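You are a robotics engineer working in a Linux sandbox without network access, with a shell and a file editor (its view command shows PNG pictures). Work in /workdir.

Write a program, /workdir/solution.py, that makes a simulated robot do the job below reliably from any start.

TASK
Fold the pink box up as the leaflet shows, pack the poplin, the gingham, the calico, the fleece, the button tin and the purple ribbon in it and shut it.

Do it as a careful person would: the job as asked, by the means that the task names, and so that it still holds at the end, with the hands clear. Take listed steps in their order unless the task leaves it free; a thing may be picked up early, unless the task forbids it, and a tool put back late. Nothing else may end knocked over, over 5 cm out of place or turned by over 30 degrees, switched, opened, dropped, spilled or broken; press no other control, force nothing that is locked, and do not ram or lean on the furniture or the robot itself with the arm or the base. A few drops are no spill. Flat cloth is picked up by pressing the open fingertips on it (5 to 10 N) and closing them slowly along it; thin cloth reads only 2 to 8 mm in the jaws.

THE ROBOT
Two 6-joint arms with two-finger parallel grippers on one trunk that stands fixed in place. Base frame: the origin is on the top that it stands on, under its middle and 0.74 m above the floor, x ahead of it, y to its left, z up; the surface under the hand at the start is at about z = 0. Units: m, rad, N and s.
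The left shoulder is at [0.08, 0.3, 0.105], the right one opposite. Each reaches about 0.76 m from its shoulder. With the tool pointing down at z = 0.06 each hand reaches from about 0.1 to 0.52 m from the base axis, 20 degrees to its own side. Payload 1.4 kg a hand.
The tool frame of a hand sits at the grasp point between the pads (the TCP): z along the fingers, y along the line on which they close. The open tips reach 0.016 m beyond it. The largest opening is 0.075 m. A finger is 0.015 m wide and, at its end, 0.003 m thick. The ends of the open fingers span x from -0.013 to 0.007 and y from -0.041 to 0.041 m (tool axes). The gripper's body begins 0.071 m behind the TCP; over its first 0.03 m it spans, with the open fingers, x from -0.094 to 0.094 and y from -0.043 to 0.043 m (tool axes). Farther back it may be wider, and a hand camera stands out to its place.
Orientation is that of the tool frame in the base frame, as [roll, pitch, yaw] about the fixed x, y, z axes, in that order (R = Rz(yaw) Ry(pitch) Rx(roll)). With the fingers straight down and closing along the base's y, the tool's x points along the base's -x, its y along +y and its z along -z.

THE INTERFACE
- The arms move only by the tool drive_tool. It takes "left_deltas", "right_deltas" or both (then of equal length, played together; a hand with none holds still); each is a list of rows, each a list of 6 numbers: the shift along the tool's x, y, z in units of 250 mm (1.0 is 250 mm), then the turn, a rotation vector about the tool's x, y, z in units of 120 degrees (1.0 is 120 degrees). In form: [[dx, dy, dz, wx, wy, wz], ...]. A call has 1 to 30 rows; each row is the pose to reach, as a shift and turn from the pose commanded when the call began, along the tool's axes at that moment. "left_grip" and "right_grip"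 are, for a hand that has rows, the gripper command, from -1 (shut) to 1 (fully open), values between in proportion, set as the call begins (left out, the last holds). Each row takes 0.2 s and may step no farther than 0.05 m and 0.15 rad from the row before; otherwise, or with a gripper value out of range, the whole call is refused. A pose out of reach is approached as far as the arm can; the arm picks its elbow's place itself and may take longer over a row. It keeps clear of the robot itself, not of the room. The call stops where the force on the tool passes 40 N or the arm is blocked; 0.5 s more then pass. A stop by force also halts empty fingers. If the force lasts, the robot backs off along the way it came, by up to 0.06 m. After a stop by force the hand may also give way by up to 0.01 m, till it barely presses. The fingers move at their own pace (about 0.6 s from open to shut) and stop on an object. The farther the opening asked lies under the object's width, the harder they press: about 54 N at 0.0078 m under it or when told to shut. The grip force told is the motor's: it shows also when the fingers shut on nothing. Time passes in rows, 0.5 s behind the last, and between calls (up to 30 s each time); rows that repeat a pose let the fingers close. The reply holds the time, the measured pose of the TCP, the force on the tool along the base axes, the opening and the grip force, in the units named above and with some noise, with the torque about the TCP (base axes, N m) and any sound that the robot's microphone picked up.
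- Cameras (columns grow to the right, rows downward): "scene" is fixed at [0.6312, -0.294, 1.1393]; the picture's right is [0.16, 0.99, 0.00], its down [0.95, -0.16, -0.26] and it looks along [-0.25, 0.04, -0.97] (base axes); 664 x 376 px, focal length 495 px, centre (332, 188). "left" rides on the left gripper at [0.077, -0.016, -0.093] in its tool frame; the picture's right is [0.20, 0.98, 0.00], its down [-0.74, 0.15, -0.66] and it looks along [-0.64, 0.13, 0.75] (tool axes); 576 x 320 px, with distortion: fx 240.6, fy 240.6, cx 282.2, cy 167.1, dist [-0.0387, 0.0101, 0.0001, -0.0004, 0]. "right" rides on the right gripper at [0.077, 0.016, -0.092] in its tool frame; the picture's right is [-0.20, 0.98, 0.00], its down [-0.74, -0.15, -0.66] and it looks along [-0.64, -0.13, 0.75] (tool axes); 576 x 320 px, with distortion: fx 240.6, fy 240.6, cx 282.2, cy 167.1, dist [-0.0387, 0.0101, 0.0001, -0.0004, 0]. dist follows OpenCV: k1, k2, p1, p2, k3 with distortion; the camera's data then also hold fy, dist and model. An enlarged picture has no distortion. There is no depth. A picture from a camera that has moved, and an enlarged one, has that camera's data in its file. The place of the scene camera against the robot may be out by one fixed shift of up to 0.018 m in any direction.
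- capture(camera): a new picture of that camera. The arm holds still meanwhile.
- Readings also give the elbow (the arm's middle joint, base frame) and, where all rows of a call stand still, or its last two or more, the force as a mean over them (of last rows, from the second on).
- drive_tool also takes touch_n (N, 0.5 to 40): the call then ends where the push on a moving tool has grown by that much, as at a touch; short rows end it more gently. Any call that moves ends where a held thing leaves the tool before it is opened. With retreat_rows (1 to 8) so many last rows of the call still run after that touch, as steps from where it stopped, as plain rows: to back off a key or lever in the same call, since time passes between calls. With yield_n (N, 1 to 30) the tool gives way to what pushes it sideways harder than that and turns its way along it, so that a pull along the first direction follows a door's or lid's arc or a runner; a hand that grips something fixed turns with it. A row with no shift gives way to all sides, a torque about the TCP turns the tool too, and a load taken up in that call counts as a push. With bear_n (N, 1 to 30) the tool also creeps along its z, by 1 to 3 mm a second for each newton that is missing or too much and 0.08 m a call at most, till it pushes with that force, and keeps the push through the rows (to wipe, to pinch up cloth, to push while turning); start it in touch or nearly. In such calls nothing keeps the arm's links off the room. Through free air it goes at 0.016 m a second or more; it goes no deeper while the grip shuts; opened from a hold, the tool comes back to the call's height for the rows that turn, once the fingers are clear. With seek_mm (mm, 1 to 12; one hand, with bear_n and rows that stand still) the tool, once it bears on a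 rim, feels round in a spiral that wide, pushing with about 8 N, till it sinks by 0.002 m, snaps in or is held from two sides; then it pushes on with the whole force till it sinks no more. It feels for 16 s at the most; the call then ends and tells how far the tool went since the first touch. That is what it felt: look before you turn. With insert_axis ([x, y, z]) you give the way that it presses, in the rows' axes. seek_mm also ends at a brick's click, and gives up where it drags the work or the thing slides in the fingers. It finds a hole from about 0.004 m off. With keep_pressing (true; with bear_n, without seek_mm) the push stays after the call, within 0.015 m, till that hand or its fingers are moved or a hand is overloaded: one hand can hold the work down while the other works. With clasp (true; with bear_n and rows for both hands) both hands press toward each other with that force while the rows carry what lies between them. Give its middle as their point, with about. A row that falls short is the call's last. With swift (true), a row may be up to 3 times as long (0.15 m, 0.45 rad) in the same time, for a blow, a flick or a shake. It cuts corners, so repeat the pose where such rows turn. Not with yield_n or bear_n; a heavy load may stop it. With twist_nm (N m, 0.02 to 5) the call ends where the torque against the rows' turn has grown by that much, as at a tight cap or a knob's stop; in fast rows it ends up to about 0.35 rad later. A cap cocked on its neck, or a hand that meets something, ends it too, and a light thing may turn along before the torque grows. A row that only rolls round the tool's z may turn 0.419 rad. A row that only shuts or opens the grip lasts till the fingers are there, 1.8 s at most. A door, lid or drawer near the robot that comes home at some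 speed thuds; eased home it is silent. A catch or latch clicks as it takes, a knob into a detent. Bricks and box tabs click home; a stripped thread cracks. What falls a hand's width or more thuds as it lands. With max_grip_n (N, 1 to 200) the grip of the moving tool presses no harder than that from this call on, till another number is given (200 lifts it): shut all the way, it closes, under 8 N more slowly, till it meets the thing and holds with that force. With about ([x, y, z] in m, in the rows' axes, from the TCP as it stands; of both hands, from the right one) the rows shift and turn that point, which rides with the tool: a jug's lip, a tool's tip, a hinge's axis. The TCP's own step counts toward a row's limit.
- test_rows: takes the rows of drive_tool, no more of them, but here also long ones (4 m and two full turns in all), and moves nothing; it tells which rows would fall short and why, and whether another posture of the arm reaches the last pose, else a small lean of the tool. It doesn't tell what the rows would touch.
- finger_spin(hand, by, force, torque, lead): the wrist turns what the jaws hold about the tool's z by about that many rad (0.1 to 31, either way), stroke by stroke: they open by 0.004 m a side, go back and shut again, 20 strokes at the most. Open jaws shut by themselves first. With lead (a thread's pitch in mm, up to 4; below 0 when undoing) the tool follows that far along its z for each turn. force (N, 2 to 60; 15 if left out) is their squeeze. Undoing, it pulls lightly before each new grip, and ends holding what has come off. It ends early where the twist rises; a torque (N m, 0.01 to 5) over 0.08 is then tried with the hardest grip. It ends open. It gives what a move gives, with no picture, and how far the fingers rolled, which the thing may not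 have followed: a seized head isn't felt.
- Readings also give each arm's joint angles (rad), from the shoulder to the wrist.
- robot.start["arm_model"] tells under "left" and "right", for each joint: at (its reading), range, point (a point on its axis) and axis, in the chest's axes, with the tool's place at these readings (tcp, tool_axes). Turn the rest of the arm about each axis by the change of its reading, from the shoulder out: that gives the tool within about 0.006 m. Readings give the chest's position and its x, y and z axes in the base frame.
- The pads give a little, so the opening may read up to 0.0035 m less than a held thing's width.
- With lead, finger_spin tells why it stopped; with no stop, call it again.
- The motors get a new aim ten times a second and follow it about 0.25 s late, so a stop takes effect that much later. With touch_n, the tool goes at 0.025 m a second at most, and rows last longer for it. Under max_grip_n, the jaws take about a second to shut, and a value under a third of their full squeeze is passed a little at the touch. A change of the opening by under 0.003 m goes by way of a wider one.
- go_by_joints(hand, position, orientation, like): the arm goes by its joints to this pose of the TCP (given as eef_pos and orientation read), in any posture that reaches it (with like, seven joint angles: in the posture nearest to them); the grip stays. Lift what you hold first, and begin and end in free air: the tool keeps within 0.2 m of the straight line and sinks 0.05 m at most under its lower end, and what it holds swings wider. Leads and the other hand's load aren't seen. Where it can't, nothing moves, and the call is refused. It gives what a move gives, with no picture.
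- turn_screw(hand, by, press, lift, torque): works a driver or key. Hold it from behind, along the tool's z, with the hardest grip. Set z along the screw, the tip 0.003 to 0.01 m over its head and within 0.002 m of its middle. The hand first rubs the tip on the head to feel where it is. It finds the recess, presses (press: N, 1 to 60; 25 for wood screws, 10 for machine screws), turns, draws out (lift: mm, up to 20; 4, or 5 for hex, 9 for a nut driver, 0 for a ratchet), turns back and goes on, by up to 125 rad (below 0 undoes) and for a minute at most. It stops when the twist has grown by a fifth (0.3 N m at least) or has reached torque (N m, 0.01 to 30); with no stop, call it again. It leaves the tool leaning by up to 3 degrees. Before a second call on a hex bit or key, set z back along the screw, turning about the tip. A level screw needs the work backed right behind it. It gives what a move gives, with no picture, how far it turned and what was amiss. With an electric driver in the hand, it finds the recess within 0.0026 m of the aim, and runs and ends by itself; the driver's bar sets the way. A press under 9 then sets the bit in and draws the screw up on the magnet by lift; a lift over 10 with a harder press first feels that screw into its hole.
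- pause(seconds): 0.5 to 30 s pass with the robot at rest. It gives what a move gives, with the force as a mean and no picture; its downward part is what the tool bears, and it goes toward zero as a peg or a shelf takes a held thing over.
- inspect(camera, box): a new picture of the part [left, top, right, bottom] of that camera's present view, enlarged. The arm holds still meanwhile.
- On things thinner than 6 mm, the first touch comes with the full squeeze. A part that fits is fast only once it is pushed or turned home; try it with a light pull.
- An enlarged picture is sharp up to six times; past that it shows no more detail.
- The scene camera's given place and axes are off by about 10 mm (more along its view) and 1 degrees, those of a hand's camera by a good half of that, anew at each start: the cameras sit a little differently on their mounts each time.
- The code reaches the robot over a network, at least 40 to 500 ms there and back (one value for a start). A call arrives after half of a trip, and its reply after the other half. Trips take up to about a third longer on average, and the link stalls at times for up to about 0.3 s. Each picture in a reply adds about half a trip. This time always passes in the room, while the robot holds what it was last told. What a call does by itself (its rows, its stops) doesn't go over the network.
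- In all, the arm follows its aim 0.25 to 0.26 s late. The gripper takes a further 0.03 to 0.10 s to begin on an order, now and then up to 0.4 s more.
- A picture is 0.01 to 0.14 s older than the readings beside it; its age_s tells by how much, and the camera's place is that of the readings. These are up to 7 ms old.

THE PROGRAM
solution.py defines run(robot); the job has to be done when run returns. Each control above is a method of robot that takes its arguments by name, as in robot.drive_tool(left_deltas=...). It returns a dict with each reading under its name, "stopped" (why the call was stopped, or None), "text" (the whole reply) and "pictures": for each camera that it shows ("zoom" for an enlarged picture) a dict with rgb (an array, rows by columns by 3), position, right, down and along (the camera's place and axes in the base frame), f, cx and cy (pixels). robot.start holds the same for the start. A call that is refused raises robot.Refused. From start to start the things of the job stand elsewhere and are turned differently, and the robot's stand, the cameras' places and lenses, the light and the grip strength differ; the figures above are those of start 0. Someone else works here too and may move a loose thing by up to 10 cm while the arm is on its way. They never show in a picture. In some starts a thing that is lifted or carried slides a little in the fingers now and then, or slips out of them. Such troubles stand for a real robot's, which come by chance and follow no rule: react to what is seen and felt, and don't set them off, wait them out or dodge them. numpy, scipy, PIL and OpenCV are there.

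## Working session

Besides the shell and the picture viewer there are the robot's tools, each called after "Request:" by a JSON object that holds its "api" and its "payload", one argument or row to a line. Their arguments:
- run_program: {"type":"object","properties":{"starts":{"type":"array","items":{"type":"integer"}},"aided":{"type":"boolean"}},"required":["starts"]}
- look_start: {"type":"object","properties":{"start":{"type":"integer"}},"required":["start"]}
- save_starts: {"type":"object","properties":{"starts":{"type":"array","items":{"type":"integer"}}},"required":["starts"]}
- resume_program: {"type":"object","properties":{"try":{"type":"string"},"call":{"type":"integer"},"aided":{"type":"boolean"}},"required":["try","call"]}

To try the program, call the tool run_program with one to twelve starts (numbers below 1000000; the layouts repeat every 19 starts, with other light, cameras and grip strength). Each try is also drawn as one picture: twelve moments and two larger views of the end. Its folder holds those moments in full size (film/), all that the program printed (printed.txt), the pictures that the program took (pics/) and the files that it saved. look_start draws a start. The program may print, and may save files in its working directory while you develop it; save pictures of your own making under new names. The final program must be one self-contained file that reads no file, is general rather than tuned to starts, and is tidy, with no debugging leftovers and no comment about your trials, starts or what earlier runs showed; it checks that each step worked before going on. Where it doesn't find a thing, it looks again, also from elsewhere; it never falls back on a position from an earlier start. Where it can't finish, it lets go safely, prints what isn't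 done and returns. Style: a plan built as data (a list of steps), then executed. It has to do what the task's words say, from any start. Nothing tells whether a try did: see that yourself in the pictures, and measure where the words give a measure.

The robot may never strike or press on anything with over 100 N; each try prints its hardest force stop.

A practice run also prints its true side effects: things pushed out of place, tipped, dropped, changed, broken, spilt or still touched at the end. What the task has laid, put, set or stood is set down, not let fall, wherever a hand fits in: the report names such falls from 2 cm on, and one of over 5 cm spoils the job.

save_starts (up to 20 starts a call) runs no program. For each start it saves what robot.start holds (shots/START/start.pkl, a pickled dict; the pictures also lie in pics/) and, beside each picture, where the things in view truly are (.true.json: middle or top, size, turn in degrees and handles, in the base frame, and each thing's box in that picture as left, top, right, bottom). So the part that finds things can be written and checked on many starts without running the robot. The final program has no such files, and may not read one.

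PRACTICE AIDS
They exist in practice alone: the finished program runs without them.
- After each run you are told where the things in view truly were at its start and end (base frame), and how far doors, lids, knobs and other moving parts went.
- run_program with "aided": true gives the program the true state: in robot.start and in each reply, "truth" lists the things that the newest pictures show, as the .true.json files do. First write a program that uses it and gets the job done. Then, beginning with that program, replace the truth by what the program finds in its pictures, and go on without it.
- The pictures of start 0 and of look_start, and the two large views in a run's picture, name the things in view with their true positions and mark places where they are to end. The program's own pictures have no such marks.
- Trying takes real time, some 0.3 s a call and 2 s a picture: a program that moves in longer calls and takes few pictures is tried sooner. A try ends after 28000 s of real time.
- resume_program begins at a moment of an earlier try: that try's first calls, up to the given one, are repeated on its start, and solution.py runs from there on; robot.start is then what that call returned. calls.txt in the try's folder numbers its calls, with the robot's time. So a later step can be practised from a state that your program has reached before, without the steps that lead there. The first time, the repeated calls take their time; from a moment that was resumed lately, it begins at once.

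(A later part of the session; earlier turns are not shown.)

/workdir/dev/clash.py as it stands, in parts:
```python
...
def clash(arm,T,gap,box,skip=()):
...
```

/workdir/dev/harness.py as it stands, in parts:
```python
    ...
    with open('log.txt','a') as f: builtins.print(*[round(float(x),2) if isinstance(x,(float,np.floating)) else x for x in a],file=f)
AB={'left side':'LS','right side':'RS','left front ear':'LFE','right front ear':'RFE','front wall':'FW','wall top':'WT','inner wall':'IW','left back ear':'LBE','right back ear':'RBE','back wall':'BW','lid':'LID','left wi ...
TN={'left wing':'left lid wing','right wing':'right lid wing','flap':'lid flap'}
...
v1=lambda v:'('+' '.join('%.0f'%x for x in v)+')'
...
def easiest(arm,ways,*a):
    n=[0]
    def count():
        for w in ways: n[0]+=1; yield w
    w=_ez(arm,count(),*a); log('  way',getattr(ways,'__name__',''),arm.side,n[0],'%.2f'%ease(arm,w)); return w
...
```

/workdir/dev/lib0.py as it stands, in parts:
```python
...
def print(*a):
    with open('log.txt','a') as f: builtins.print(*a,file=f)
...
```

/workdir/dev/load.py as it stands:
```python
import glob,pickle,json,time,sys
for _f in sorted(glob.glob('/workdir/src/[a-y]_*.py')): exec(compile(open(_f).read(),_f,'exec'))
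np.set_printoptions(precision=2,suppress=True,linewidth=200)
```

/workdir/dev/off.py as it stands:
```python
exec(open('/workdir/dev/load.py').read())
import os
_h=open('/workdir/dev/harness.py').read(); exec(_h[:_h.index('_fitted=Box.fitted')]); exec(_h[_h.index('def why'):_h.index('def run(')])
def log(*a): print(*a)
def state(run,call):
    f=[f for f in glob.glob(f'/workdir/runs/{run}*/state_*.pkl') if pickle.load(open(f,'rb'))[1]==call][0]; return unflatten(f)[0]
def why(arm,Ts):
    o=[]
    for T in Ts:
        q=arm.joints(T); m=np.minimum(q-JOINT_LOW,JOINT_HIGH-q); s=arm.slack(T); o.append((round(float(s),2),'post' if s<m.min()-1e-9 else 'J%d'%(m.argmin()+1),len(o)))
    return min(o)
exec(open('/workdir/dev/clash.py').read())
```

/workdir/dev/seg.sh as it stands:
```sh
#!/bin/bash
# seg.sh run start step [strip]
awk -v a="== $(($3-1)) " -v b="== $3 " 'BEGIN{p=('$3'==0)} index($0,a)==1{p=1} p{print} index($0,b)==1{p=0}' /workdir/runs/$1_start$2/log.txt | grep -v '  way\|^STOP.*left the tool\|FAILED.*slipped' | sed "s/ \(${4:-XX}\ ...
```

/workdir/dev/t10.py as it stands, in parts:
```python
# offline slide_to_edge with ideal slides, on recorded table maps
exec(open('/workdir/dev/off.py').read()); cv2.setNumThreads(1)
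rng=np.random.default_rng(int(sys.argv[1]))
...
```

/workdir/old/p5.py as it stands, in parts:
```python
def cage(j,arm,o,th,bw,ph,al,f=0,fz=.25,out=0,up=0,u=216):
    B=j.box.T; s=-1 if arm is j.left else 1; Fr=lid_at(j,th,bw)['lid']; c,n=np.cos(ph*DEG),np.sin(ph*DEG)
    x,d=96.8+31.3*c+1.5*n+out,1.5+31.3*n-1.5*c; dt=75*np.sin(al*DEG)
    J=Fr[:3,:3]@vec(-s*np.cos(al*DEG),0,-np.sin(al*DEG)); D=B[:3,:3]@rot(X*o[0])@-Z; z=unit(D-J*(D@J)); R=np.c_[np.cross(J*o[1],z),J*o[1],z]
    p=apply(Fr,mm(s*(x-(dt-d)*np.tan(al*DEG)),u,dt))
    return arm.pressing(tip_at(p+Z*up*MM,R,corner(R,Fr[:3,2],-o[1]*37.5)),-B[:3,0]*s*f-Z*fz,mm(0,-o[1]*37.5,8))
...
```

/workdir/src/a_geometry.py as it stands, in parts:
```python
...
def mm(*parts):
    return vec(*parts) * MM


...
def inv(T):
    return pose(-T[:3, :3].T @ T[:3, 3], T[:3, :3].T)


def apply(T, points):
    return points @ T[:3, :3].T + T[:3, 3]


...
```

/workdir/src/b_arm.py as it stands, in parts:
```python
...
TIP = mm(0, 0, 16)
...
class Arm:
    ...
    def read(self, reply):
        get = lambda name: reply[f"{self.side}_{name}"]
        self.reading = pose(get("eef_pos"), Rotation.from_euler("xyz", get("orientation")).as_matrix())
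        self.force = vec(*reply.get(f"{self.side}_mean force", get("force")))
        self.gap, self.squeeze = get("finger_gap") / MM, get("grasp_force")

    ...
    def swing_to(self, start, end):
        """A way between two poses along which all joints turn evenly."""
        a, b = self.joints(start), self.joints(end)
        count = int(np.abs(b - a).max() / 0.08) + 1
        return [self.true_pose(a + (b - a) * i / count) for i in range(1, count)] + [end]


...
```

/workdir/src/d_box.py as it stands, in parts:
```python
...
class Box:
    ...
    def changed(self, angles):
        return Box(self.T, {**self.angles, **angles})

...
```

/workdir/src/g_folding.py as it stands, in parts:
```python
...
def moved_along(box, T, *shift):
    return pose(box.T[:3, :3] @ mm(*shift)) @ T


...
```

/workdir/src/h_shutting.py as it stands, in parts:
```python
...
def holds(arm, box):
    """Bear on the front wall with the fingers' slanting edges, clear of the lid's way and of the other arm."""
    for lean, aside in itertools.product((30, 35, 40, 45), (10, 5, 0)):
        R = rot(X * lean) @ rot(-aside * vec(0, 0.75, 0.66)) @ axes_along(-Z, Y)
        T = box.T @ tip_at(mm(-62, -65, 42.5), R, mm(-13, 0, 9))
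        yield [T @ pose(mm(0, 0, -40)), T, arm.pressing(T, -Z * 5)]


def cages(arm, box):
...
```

```bash
cd /workdir && ls runs/096_start57 | grep -v '^fit_\|^see_\|^state_'; sed -n '755,763p' runs/096_start57/calls.txt; ls runs/096_start57/film; dev/seg.sh 096 56 18 'LS\|RS\|LFE\|RFE\|LBE\|RBE\|FW\|WT\|IW' | head -8 | cut -c1-140; cat > /tmp/t15.py <<'E'
exec(open('/workdir/dev/off.py').read())
for run,call in (('096_start57',740),):
    job=state(run,call); L=job.left; b=job.box
    hold=easiest(L,holds(L,b),.06); cage=easiest(L,cages(L,b),.06); above=cage.approach[0]
    way=L.swing_to(moved_along(b,hold[0],-130,0,10),moved_along(b,above,-80,0,0))+[above]
    bb=b.changed({'back wall':88,'lid':46})
    for T in way[::3]: print(v1(apply(inv(b.T)@T,TIP)*1e3),v1(apply(inv(b.T)@T,mm(85,-18,-110))*1e3),clash(L,T,75,bb))
E
python3 /tmp/t15.py; for d in runs/09[56]*; do grep -A1 'swing_lid l tip (-1[89]' $d/log.txt | head -2 | sed 's/.*T\[/[/; s/ \(LS\|RS\|LFE\|RFE\|LBE\|RBE\|FW\|WT\|IW\|FL\)[0-9]*//g' | paste -sd' ' | sed "s|^.|$d &|" | grep .; done
```

```text
calls.txt
film
film.png
log.txt
map_0090.png
pics
printed.txt
solution.py
table_0090.pkl
755 1590.7 s drive_tool
756 1592.3 s drive_tool
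757 1595.9 s drive_tool
758 1602.8 s drive_tool
759 1606.0 s drive_tool
760 1607.0 s drive_tool
761 1608.1 s drive_tool
762 1610.0 s drive_tool
763 1611.4 s drive_tool
00_0s.png
01_229s.png
02_462s.png
03_748s.png
04_893s.png
05_1039s.png
06_1149s.png
07_1205s.png
08_1340s.png
09_1559s.png
10_1658s.png
11_1752s.png
== 17 pack the poplin call 594 t 1288.7
   .see 597 gingham 0.19 (217 78 8) 98 d (22 -57) | T ('(232 72 16)', 92.0, 0)
  see 597 gingham 0.19 (217 79 8) 98 d (1 1) | T ('(232 72 16)', 92.0, 0)
FAILED 597 pick the gingham is not where it was seen
   . 598 let_go r tip (-311 -122 58) lag (0 1 -1) F (-0 -0 -0) gap 75.0/0.1 T[327 -185 -91.0 0] BW33 LW51
   . 599 let_go r tip (-304 -122 104) lag (-1 -0 -4) F (0 -1 -1) gap 75.0/0.1 T[327 -185 -91.0 0] BW33 LW51
 fit 603 0.92 d1/0.3 E[312 -180 -91.7] BW33 | T[327 -185 -91.0 0] BW33 RW51
   .see 609 gingham 0.81 (215 81 8) 90 d (21 -54) | T ('(232 72 16)', 92.0, 0)
(-198 -66 87) (-230 -51 236) [(39, 'LW', 'finger'), (48, 'FW', 'finger')]
(-207 -57 86) (-261 -41 228) [(45, 'FW', 'finger'), (48, 'LS', 'finger')]
(-216 -51 84) (-289 -40 218) [(49, 'LS', 'finger'), (54, 'IW', 'finger')]
(-223 -48 81) (-312 -48 206) [(54, 'LW', 'finger'), (56, 'LS', 'finger')]
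(-228 -46 79) (-328 -62 194) [(50, 'LW', 'finger'), (55, 'FL', 'plate')]
(-231 -46 78) (-335 -81 185) [(49, 'LID', 'plate'), (50, 'FL', 'plate')]
(-231 -47 78) (-333 -101 179) [(50, 'FL', 'plate'), (50, 'LID', 'plate')]
(-228 -47 79) (-322 -119 177) [(52, 'LID', 'plate'), (53, 'FL', 'plate')]
(-223 -46 82) (-303 -133 180) [(55, 'LID', 'plate'), (56, 'FL', 'plate')]
(-215 -43 88) (-278 -141 187) [(49, 'LW', 'finger'), (54, 'LID', 'finger')]
(-207 -37 95) (-250 -139 200) [(33, 'LW', 'finger'), (48, 'LID', 'finger')]
(-198 -27 104) (-221 -128 217) [(35, 'LW', 'finger'), (46, 'LID', 'finger')]
(-190 -14 114) (-195 -106 236) [(28, 'LW', 'finger'), (45, 'LID', 'finger')]
runs/095_start38 [313 -172 -91.0 0] LID48 LW50 RW51 [313 -172 -91.0 0] LID48 LW50 RW51
runs/095_start39 [320 -213 -92.0 0] LID47 LW50 RW51 [319 -213 -92.0 0] LID47 LW50 RW51
runs/095_start51 [309 -207 -92.0 0] LID49 LW50 RW50 [309 -207 -92.0 0] LID49 LW50 RW50
runs/095_start52 [308 -180 -91.0 0] LID49 LW50 RW50 [308 -180 -91.0 0] LID49 LW50 RW50
runs/095_start54 [320 -200 -90.0 0] LID49 LW50 RW50 [320 -200 -90.0 0] LID49 LW50 RW50
runs/096_start48 [318 -204 -92.0 0] LID48 LW50 RW50 [318 -204 -92.0 0] LID48 LW50 RW50
runs/096_start49 [320 -202 -92.0 0] LID47 LW51 RW51 [320 -202 -92.0 0] LID47 LW51 RW51
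runs/096_start53 [309 -173 -92.0 0] LID49 LW50 RW50 [309 -173 -92.0 0] LID49 LW50 RW50
runs/096_start55 [317 -213 -90.0 0] LID48 LW51 RW51 [316 -213 -90.0 0] LID48 LW51 RW51
runs/096_start56 [327 -186 -92.0 0] LID48 LW51 RW51 [327 -186 -92.0 0] LID48 LW51 RW51
runs/096_start57 [304 -179 -92.0 0] LID46 LW51 RW51 [245 -164 -112.0 0] BW69 LID30 LW51 RW51
runs/096_start92 [330 -186 -92.0 0] LID50 LW49 RW49 [329 -186 -92.0 0] LID50 LW49 RW49
```

```bash
cd /workdir && X='LFE\|RFE\|LBE\|RBE\|FW\|WT\|IW'; (dev/seg.sh 096 49 23 $X | tail -9;  dev/seg.sh 096 49 24 $X | head -75) | grep -v 'aim\|settle\|let_go' | cut -c1-150 | sed 's/ gap 7[45].[0-9]\/[0-9.]*//' | awk '{k=$1 $2; if($1!="fit"||k!=p)print; p=k}'
```

```text
   . 700 tuck_wings r tip (61 -4 101) lag (11 5 -2) F (4 1 2) T[318 -201 -92.0 0] LS89 RS89 LID43 LW92 RW90 FL90
   . 701 tuck_wings l tip (-59 -22 62) lag (-1 1 -2) F (-0 1 1) T[321 -203 -94.0 0] LS89 RS89 LID66 LW97 RW95 FL90
   . 701 tuck_wings r tip (60 -25 63) lag (0 0 1) F (2 0 1) T[321 -203 -94.0 0] LS89 RS89 LID66 LW97 RW95 FL90
   . 702 tuck_wings l tip (-174 -18 107) lag (7 2 2) F (1 0 0) T[318 -204 -92.0 0] LS89 RS89 LW86 RW86 FL90
   . 702 tuck_wings r tip (176 -18 106) lag (-5 2 1) F (-2 -0 -1) T[318 -204 -92.0 0] LS89 RS89 LW86 RW86 FL90
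 fit 707 0.82 d3/0.5 E[313 -207 -92.2] BW90 LID62 LW84 RW85 | T[318 -204 -92.0 0] RS89 LID62 RW86 FL90
== 23 tuck the lid's wings in call 708 t 1536.7
== 23 tuck the lid's wings in call 708 t 1536.7
  chk 712 0.84 d1/0.1 E[313 -206 -92.1] | T[318 -204 -92.0 0] LS89 RS89 LID62 RW86 FL90
   . 713 brush r tip (-1 -41 77) lag (-1 1 1) F (0 -0 -0) gap 55.9/0.0 T[318 -204 -92.0 0] LS89 RS89 LID62 RW86 FL90
   . 714 brush r tip (-1 -43 69) lag (-2 10 9) F (-1 1 2) gap 56.1/0.7 T[318 -204 -92.0 0] LS89 RS89 LID64 RW86 FL90
   . 715 brush r tip (0 -42 69) lag (-1 6 7) F (-0 -1 2) gap 48.8/4.2 T[316 -204 -92.0 0] LS89 RS89 LID66 RW86 FL90
   . 716 brush r tip (0 -30 78) lag (0 0 0) F (-1 1 -0) gap 44.0/1.8 T[317 -204 -92.0 0] LS89 RS89 LID64 RW86 FL109
   . 717 brush r tip (-1 -27 81) lag (0 0 0) F (0 -1 -0) gap 44.2/0.1 T[318 -204 -92.0 0] LS89 BW87 LID62 RW86 FL102
   . 718 brush r tip (-3 -26 81) lag (-4 19 19) F (1 0 6) gap 42.7/9.9 T[318 -204 -92.0 0] LS89 BW87 LID60 RW86 FL100
   . 719 brush r tip (-4 -4 100) lag (0 0 0) F (-1 0 1) gap 35.2/2.0 T[317 -204 -93.0 0] LS89 BW83 LID50 RW53 FL96
   . 720 brush r tip (-5 -13 92) lag (-5 30 33) F (-1 1 9) gap 37.8/18.6 T[317 -204 -93.0 0] LS89 BW83 LID54 RW53 FL89
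   . 721 brush r tip (-5 -13 91) lag (-6 33 38) F (1 -0 13) gap 37.8/18.8 T[317 -204 -93.0 0] LS89 BW81 LID56 RW53 FL89
   . 722 brush r tip (-5 -13 88) lag (-7 35 43) F (0 -2 15) gap 37.6/17.6 T[317 -203 -93.0 0] LS89 BW81 LID58 RW51 FL89
   . 723 brush r tip (-7 -9 82) lag (-8 43 36) F (0 -1 14) gap 42.2/14.3 T[316 -202 -93.0 0] LS89 BW76 LID63 RW42 FL110
   . 724 brush r tip (-7 -31 58) lag (-7 23 12) F (-0 -1 8) gap 48.2/13.9 T[312 -202 -93.0 0] LS89 RS89 BW75 LID90 FL114
   . 725 brush r tip (-7 -30 58) lag (-7 24 19) F (1 -2 14) gap 48.6/16.1 T[312 -202 -93.0 0] LS89 RS89 BW73 LID91 FL112
FAILED 725 shut the lid does not go down
 fit 731 0.57 d7/0.7 E[307 -205 -92.9] BW53 LID46 | T[311 -202 -93.0 0] RS89 LID53 RW22 FL90
 fit 736 0.71 d7/0.7 E[307 -204 -92.9] BW53 LID52 | T[311 -202 -93.0 0] LS89 LID53 LW22 FL90
 fit 741 0.72 d7/0.7 E[307 -205 -92.9] BW52 LID53 | T[311 -202 -93.0 0] RS89 BW52 LID53 RW22 FL90
 fit 745 0.71 d1/0.2 E[306 -205 -92.7] BW52 LID53 LW87 RW85 | T[311 -202 -93.0 0] RS89 LID53 RW22 FL90
  chk 749 0.66 d1/0.4 E[306 -206 -93.1] | T[311 -202 -93.0 0] RS89 BW52 LID53 LW22 RW22 FL90
  chk 754 0.81 d1/0.1 E[307 -205 -92.8] | T[311 -202 -93.0 0] LS89 LID53 LW22 RW22 FL90
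   . 755 swing_lid l tip (-62 -55 39) lag (11 6 23) F (-1 0 3) gap 49.9/0.0 T[311 -202 -93.0 0] LS89 LID53 LW22 RW22 FL90
   . 756 swing_lid r tip (91 -19 85) lag (0 -2 -6) F (1 0 1) T[311 -202 -93.0 0] LS89 RS89 LW22 RW22 FL90
   . 757 swing_lid l tip (-194 -70 87) lag (-1 -0 -1) F (1 -1 1) gap 49.9/0.2 T[311 -202 -93.0 0] RS89 LID72 LW22 RW22 FL90
   . 759 tuck_wings l tip (-108 -10 118) lag (-0 -1 0) F (-2 -3 -2) T[311 -202 -93.0 0] LS89 RS89 LID72 LW22 RW22 FL90
   . 760 tuck_wings l tip (-91 -8 93) lag (-1 0 -0) F (-1 -2 -2) T[311 -202 -93.0 0] LS89 RS89 LID72 LW22 RW22 FL90
   . 761 tuck_wings l tip (-90 -9 92) lag (0 2 1) F (0 -0 -0) T[311 -202 -93.0 0] LS89 RS89 LID72 LW23 RW22 FL90
   . 761 tuck_wings r tip (91 -17 86) lag (1 -6 -7) F (-0 -0 1) T[311 -202 -93.0 0] LS89 RS89 LID72 LW23 RW22 FL90
   . 762 tuck_wings l tip (-87 -9 92) lag (-9 0 -3) F (-1 0 -1) T[311 -200 -93.0 0] LS89 RS89 LID72 LW30 RW23 FL90
   . 762 tuck_wings r tip (83 -11 91) lag (4 -1 -4) F (4 -0 1) T[311 -200 -93.0 0] LS89 RS89 LID72 LW30 RW23 FL90
   . 763 tuck_wings l tip (-85 -3 98) lag (-13 2 -5) F (-4 -1 -1) T[310 -199 -93.0 0] LS89 RS89 LID68 LW42 RW30 FL90
   . 763 tuck_wings r tip (80 -3 98) lag (7 4 -4) F (3 1 -0) T[310 -199 -93.0 0] LS89 RS89 LID68 LW42 RW30 FL90
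   . 764 tuck_wings l tip (-82 0 100) lag (-19 4 -7) F (-6 1 0) T[308 -199 -93.0 0] LS90 RS89 LID67 LW52 RW37 FL90
   . 764 tuck_wings r tip (77 -1 102) lag (11 4 -4) F (5 0 -0) T[308 -199 -93.0 0] LS90 RS89 LID67 LW52 RW37 FL90
   . 765 tuck_wings l tip (-79 2 102) lag (-25 5 -7) F (-6 1 1) T[308 -198 -93.0 1] LS92 RS89 LID66 LW61 RW46 FL90
   . 765 tuck_wings r tip (73 2 103) lag (16 7 -3) F (6 1 -1) T[308 -198 -93.0 1] LS92 RS89 LID66 LW61 RW46 FL90
   . 766 tuck_wings l tip (-78 3 103) lag (-32 6 -7) F (-12 0 1) T[307 -197 -93.0 0] LS92 RS89 LID65 LW62 RW48 FL90
   . 766 tuck_wings r tip (72 2 104) lag (21 8 -4) F (11 1 2) T[307 -197 -93.0 0] LS92 RS89 LID65 LW62 RW48 FL90
   . 767 tuck_wings l tip (-78 -0 99) lag (-32 6 -6) F (-14 -1 0) T[308 -197 -92.0 0] LS92 RS89 LID68 LW61 RW48 FL90
   . 767 tuck_wings r tip (71 0 101) lag (20 9 -2) F (13 2 2) T[308 -197 -92.0 0] LS92 RS89 LID68 LW61 RW48 FL90
   . 768 tuck_wings l tip (-82 -22 62) lag (-24 1 -2) F (-11 2 5) T[309 -196 -91.0 0] LS92 RS90 LID91 LW30 RW26 FL90
   . 768 tuck_wings r tip (73 -18 62) lag (13 8 -1) F (9 0 3) T[309 -196 -91.0 0] LS92 RS90 LID91 LW30 RW26 FL90
   . 769 tuck_wings l tip (-157 -26 111) lag (25 -6 6) F (0 -1 -1) T[281 -200 -91.0 0] LS92 RS91 LID53 LW23 RW23 FL90
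   . 769 tuck_wings r tip (163 -18 107) lag (-18 2 1) F (-0 -1 -0) T[281 -200 -91.0 0] LS92 RS91 LID53 LW23 RW23 FL90
 fit 774 0.72 d29/1.6 E[278 -203 -91.1] BW54 LID51 LW127 RW86 | T[281 -200 -91.0 0] RS91 LID53 RW23 FL90
 fit 779 0.71 d29/1.6 E[277 -202 -91.1] BW55 LID51 LW96 RW74 | T[281 -200 -91.0 0] LS92 LID53 LW23 FL90
 fit 784 0.79 d29/1.6 E[277 -202 -91.2] BW53 LID53 LW99 RW27 | T[281 -200 -91.0 0] RS91 BW52 LID53 LW23 RW23 FL90
FAILED 784 expect the lid stands at 53 degrees
 fit 788 0.82 d0/0.2 E[277 -203 -91.0] BW54 LID51 | T[281 -200 -91.0 0] RS91 BW52 LID53 RW23 FL90
 fit 792 0.81 d0/0.0 E[277 -202 -91.0] BW55 LID50 LW103 RW22 | T[281 -200 -91.0 0] RS91 BW52 LID53 RW23 FL90
  chk 796 0.82 d1/0.4 E[276 -202 -91.3] | T[281 -200 -91.0 0] RS91 BW52 LID53 LW23 RW23 FL90
  chk 801 0.81 d1/0.2 E[277 -202 -91.2] | T[281 -200 -91.0 0] LS92 LID53 LW23 RW23 FL90
   . 802 swing_lid l tip (-61 -53 39) lag (12 7 22) F (-1 -1 4) gap 49.9/0.1 T[281 -200 -91.0 0] LS92 LID53 LW23 RW23 FL90
   . 803 swing_lid r tip (91 -18 86) lag (1 -2 -6) F (1 1 0) T[281 -200 -91.0 0] LS92 RS91 LW23 RW23 FL90
```

```bash
cd /workdir && wc -l src/*.py && cat src/a_geometry.py src/b_arm.py
```

```text
  109 src/a_geometry.py
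  253 src/b_arm.py
   77 src/c_picture.py
  206 src/d_box.py
  152 src/e_calibrate.py
   55 src/f_table.py
  240 src/g_folding.py
   98 src/h_shutting.py
  125 src/i_items.py
  469 src/j_job.py
   72 src/k_plan.py
 1856 total
import contextlib
import functools
import itertools
from dataclasses import dataclass, replace

import cv2
import numpy as np
from scipy.ndimage import map_coordinates
from scipy.optimize import least_squares
from scipy.spatial.transform import Rotation

# ---------------------------------------------------------------- geometry
# Poses are 4 x 4 matrices in metres. Angles are in degrees, but for the arms' joints.

MM = 1e-3
DEG = np.pi / 180
X, Y, Z = np.eye(3)
LEVEL = X + Y


class Failed(Exception):
    """A step did not have its effect, or cannot be carried out."""


class Slipped(Failed):
    """What was between the jaws has left them."""


def vec(*parts):
    return np.array(parts, float)


def mm(*parts):
    return vec(*parts) * MM


def norm(v):
    return np.linalg.norm(v, axis=-1)


def unit(v):
    return v / (norm(v)[..., None] + 1e-12)


def rot(rotvec):
    """The rotation matrix of a rotation vector given in degrees."""
    return cv2.Rodrigues(np.asarray(rotvec, float) * DEG)[0]


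def rotvec(R):
    return Rotation.from_matrix(R).as_rotvec() / DEG


def pose(p=(0, 0, 0), R=np.eye(3)):
    T = np.eye(4)
    T[:3, :3], T[:3, 3] = R, p
    return T


def inv(T):
    return pose(-T[:3, :3].T @ T[:3, 3], T[:3, :3].T)


def apply(T, points):
    return points @ T[:3, :3].T + T[:3, 3]


def turned(point, turn):
    """The motion that turns by a rotation vector about a point."""
    R = rot(turn)
    return pose(point - R @ point, R)


def flat(x, y, yaw):
    return pose((x, y, 0), rot(Z * yaw))


def yaw_of(T):
    return np.arctan2(T[1, 0], T[0, 0]) / DEG


def wrap(angle, period=360):
    return (angle + period / 2) % period - period / 2


def axes_along(z, x):
    z = unit(z)
    x = unit(x - z * (z @ x))
    return np.c_[x, np.cross(z, x), z]


def between(A, B, t):
    return pose(A[:3, 3] + t * (B[:3, 3] - A[:3, 3]), A[:3, :3] @ rot(t * rotvec(A[:3, :3].T @ B[:3, :3])))


def raised(T, height):
    return pose(Z * height * MM) @ T


def numbers(T):
    """A small motion as its shift (mm) and its rotation vector."""
    return np.r_[T[:3, 3] / MM, rotvec(T[:3, :3])]


def apart(A, B):
    """How far two poses differ: metres and degrees."""
    return norm(A[:3, 3] - B[:3, 3]), norm(rotvec(A[:3, :3].T @ B[:3, :3]))


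# ---------------------------------------------------------------- the arms

UPPER, FORE, WRIST, TOOL = vec(0, 0, 0.264), vec(-0.06, 0, 0.245), vec(0, 0, 0.074), vec(0.044, 0, 0.1663)
JOINT_LOW = vec(-2.58, -1.53, 0.45, -1.53, -1.53, -2.05)
JOINT_HIGH = vec(2.58, 2.05, 3.05, 1.53, 1.53, 2.05)
STIFFNESS = vec(80, 80, 80, 10, 10, 10)             # N m / rad of the motors
FLEX = vec(0, 0.045, 0.03, 0.45, 0.6, 0) * DEG      # rad / N m that the readings don't show
DOWN = np.diag([-1.0, 1, -1])
TIP = mm(0, 0, 16)
OPEN = 75
POST = 0.06                                         # the radius of the trunk and of the arms' feet
HAND_HULL = mm(*[(x, s * y, z) for s in (-1, 1) for x, y, z in
                 ((0, 41, 16), (94, 43, -70), (-94, 43, -50), (110, 20, -90), (0, 65, -55))])


def tip_at(point, R, tip=TIP):
    """The pose of the TCP that puts a point of the tool at a place."""
    return pose(point - R @ tip, R)


def hand_clearance(T, points, gap):
    """Roughly how far the nearest of the points is from a hand."""
    x, y, z = (apply(inv(T), points) / MM).T
    fingers = (z - 16, x - 7, 0.7 * (0.9 * z - 21 - x), -96 - x, abs(y) - gap / 2 - np.interp(z, (-50, -12, 16), (23, 6, 3)))
    wrist = (z + 88, abs(x) - 105, abs(y) - 45)
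    return min(np.max(fingers, 0).min(), np.max(wrist, 0).min()) * MM


class Arm:
    """One arm's kinematics, with what the calibration finds out about it."""

    def __init__(self, side, start):
        self.side = side
        self.foot = vec(0.06, 0.3 if side == "left" else -0.3, 0.1049)
        self.read(start)
        self.command = self.reading
        self.nominal = np.eye(4), np.zeros(6), inv(self.reading) @ Picture(start["pictures"][side]).camera
        self.adopt(*self.nominal)

    def adopt(self, base, offset, mount):
        """From now on, reckon with this place of the arm, these errors of its readings and this place of its camera."""
        self.base, self.offset, self.mount = base, offset, mount
        self.goal, self.bias = self.true_pose(self.solve(self.command)), np.zeros(6)

    def read(self, reply):
        get = lambda name: reply[f"{self.side}_{name}"]
        self.reading = pose(get("eef_pos"), Rotation.from_euler("xyz", get("orientation")).as_matrix())
        self.force = vec(*reply.get(f"{self.side}_mean force", get("force")))
        self.gap, self.squeeze = get("finger_gap") / MM, get("grasp_force")

    def chain(self, q):
        """A point on each joint's axis, these axes, and the pose of the TCP."""
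        q = q / DEG
        swing = rot(Z * q[0])
        upper, fore, wrist = (swing @ rot(Y * a) for a in np.cumsum(q[1:4]))
        R = wrist @ rot(X * q[4]) @ rot(Z * q[5])
        points = np.cumsum([self.foot, 0.02 * swing[:, 0], upper @ UPPER, fore @ FORE, wrist @ WRIST, R @ TOOL], 0)
        return points, np.array([Z, *[swing[:, 1]] * 3, wrist[:, 0], R[:, 2]]), pose(points[5], R)

    def solve(self, T):
        """The joint angles for a pose as it is read; out of reach, the elbow goes past its range."""
        p = apply(T, -TOOL) - self.foot
        swing = np.arctan2(p[1], p[0])
        M = rot(-Z * swing / DEG) @ T[:3, :3]
        pitch = (np.arctan2(M[0, 2], M[2, 2]) + 0.5) % (2 * np.pi) - 0.5
        r, z = np.hypot(p[0], p[1]) - 0.02 - WRIST[2] * np.sin(pitch), p[2] - WRIST[2] * np.cos(pitch)
        a, b = UPPER[2], np.hypot(FORE[0], FORE[2])
        bend = np.arccos(np.clip((r * r + z * z - a * a - b * b) / (2 * a * b), -1, 1))
        shoulder = np.arctan2(r, z) - np.arctan2(b * np.sin(bend), a + b * np.cos(bend))
        elbow = bend - np.arctan2(FORE[0], FORE[2])
        return vec(swing, shoulder, elbow, pitch - shoulder - elbow,
                   -np.arcsin(np.clip(M[1, 2], -1, 1)), np.arctan2(M[1, 0], M[1, 1]))

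    def sag(self, q):
        """How far the links' weight bends each joint beyond its reading."""
        points, axes, T = self.chain(q)
        masses = vec(0, 1.4, 1.0, 0.45, 0.4, 0.7)
        centres = np.array([points[0], points[1:3].mean(0), points[2:4].mean(0), points[4],
                            apply(T, -TOOL[2] * Z), apply(T, vec(0.008, 0, -0.09))])
        beyond = lambda v: np.cumsum(v[::-1], 0)[::-1]
        levers = beyond(masses[:, None] * centres) - beyond(masses)[:, None] * points
        return FLEX * 9.81 * (axes[:, 1] * levers[:, 0] - axes[:, 0] * levers[:, 1])

    def true_pose(self, q):
        return self.base @ self.chain(q + self.offset + self.sag(q))[2]

    def joints(self, T):
        """The joint readings at which the TCP truly stands at a pose."""
        q = self.solve(inv(self.base) @ T) - self.offset
        return q - self.sag(q)

    def reserve(self, T):
        """How far the joints are from their ends (rad) at a pose; below 0 it is out of reach."""
        q = self.joints(T)
        return min((q - JOINT_LOW).min(), (JOINT_HIGH - q).min())

    def slack(self, T):
        """The reserve, or less where the hand comes near the robot's own posts."""
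        posts = norm((apply(T, HAND_HULL)[:, None] - [self.foot, 0 * self.foot]) * LEVEL).min() - POST
        return min(self.reserve(T), 5 * posts)

    def pressing(self, T, force, tip=TIP):
        """The pose to command so that the soft joints, held at T, push with that force."""
        q = self.joints(T)
        points, axes, tool = self.chain(q)
        return self.true_pose(q + np.cross(axes, apply(tool, tip) - points) @ force / STIFFNESS)

    @property
    def now(self):
        return self.true_pose(self.solve(self.reading))

    def lag(self, T):
        """From where the fingertips would be at a pose to where they are (mm)."""
        return (apply(self.now, TIP) - apply(T, TIP)) / MM

    def correct(self, T, share):
        """From now on, command a share of what the joints lack of a pose on top."""
        self.bias = np.clip(self.bias + share * (self.joints(T) - self.joints(self.now)), -0.06, 0.06)

    def facing(self, point, lean=0, spin=0):
        """The hand's orientation over a point: down, but for a lean away from the shoulder."""
        out = unit((point - self.foot) * LEVEL)
        return axes_along(out * np.tan(lean * DEG) - Z, -out) @ rot(Z * spin)

    def within_reach(self, T):
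        """The pose, leant outward about the fingertips as far as the arm needs it."""
        across = unit(np.cross(apply(T, -TOOL) - self.foot, Z))
        leant = (turned(apply(T, TIP), across * lean) @ T for lean in range(0, 70, 2))
        return next((P for P in leant if self.reserve(P) > 0.04), T)

    @property
    def parking(self):
        place = self.foot * LEVEL + rot(Z * (-45 if self.side == "right" else 10)) @ vec(0.35, 0, 0.12)
        return self.within_reach(pose(place, self.facing(place, 5)))

    @property
    def parked(self):
        return apart(self.goal, self.parking)[0] < 0.02

    def swing_to(self, start, end):
        """A way between two poses along which all joints turn evenly."""
        a, b = self.joints(start), self.joints(end)
        count = int(np.abs(b - a).max() / 0.08) + 1
        return [self.true_pose(a + (b - a) * i / count) for i in range(1, count)] + [end]


class Body:
    """Moves the hands along true poses, and takes pictures."""

    def __init__(self, robot):
        self.robot = robot
        self.left, self.right = self.arms = Arm("left", robot.start), Arm("right", robot.start)
        self.clicks = 0
        self.scene_camera = Picture(robot.start["pictures"]["scene"]).camera

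    def order(self, control, **arguments):
        try:
            reply = control(**arguments)
        except self.robot.Refused as refusal:
            raise Failed(f"the robot has refused a move ({refusal})") from refusal
        for arm in self.arms:
            arm.read(reply)
        self.clicks += reply["text"].count("click")
        return reply

    def wait(self, seconds):
        self.order(self.robot.pause, seconds=seconds)

    def move(self, arm, way, gap=None, **options):
        if gap is not None:
            options[f"{arm.side}_grip"] = float(2 * gap / OPEN - 1)
        self.move_together([arm], [[T] for T in way], **options)

    def move_together(self, arms, way, step=40, turn=7.5, rest=0, **options):
        """The way lists a pose for each of the arms; a row takes at most step mm and turn degrees."""
        rows, last = [], [arm.goal for arm in arms]
        for poses in way:
            shift, angle = np.max([apart(A, B) for A, B in zip(last, poses)], 0)
            count = int(max(shift / (step * MM), angle / turn) * 0.999) + 1
            rows += [[between(A, B, (i + 1) / count) for A, B in zip(last, poses)] for i in range(count)]
            last = poses
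        rows += [last] * rest
        for arm, poses in zip(arms, zip(*rows)):
            if min(arm.reserve(T) for T in poses) < min(0, arm.reserve(arm.goal)) - 0.02:
                raise Failed(f"a place is out of the {arm.side} arm's reach")
        for first in range(0, len(rows), 30):
            aims = []
            for arm, poses in zip(arms, zip(*rows[first:first + 30])):
                commands = [arm.chain(arm.joints(T) + arm.bias)[2] for T in poses]
                deltas = [inv(arm.command) @ T for T in commands]
                options[f"{arm.side}_deltas"] = [np.r_[T[:3, 3] / 0.25, rotvec(T[:3, :3]) / 120].tolist() for T in deltas]
                aims.append((commands[-1], poses[-1]))
            reply = self.order(self.robot.drive_tool, **options)
            for arm, aim in zip(arms, aims):
                arm.command, arm.goal = aim
            if reply["stopped"] or "out of reach" in reply["text"]:
                for arm in self.arms if reply["stopped"] else arms:
                    arm.command, arm.goal, arm.bias = arm.reading, arm.now, np.zeros(6)
                if "left the tool" in reply["text"]:
                    raise Slipped("something has slipped from the jaws")
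                raise Failed(f"a move was cut short ({reply['stopped'] or 'out of reach'})")

    def settle(self, arm, T, tolerance=1.5, tries=3):
        """Make up for the joints' friction till the fingertips are within so many mm of a pose."""
        for _ in range(tries):
            if norm(arm.lag(T)) > tolerance:
                arm.correct(T, 0.7)
                self.move(arm, [], rest=1)

    def relax(self, arm):
        if arm.bias.any():
            arm.goal, arm.bias = arm.true_pose(arm.joints(arm.goal) + arm.bias), np.zeros(6)

    def grip(self, arm, gap, **options):
        self.move(arm, [], gap=gap, rest=5, **options)

    def brush(self, arm, T, gap, **options):
        """Move on to a pose even if card that lay between both pads leaves them on the way."""
        for opening in (gap, None, None):
            with contextlib.suppress(Slipped):
                return self.move(arm, [T], gap=opening, **options)

    def travel(self, arm, T, above, **options):
        """Go to a pose through the free air, the whole hand staying so many mm above the table."""
        self.relax(arm)
        if (apart(arm.goal, T) < vec(0.025, 15)).all():
            return self.move(arm, [T], **options)
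        lifted = lambda P: arm.within_reach(raised(P, max(0, above - apply(P, HAND_HULL)[:, 2].min() / MM)))
        start, end = lifted(arm.goal), lifted(T)
        way = arm.swing_to(arm.goal, start) + [lifted(P) for P in arm.swing_to(start, end)] + arm.swing_to(end, T)
        self.move(arm, thin_out(arm.goal, way), **options)

    def picture(self, arm=None):
        name = arm.side if arm else "scene"
        if arm:
            self.wait(0.5)
        picture = Picture(self.robot.capture(camera=name)["pictures"][name])
        if arm:
            picture.joints = arm.solve(arm.reading)
        picture.camera = arm.now @ arm.mount if arm else self.scene_camera
        return picture


def thin_out(start, way):
    """Leave out the poses of a way that one row can skip."""
    kept = [start]
    for T, following in zip(way, way[1:]):
        shift, angle = apart(kept[-1], following)
        if shift > 0.03 or angle > 7:
            kept.append(T)
    return kept[1:] + way[-1:]
```

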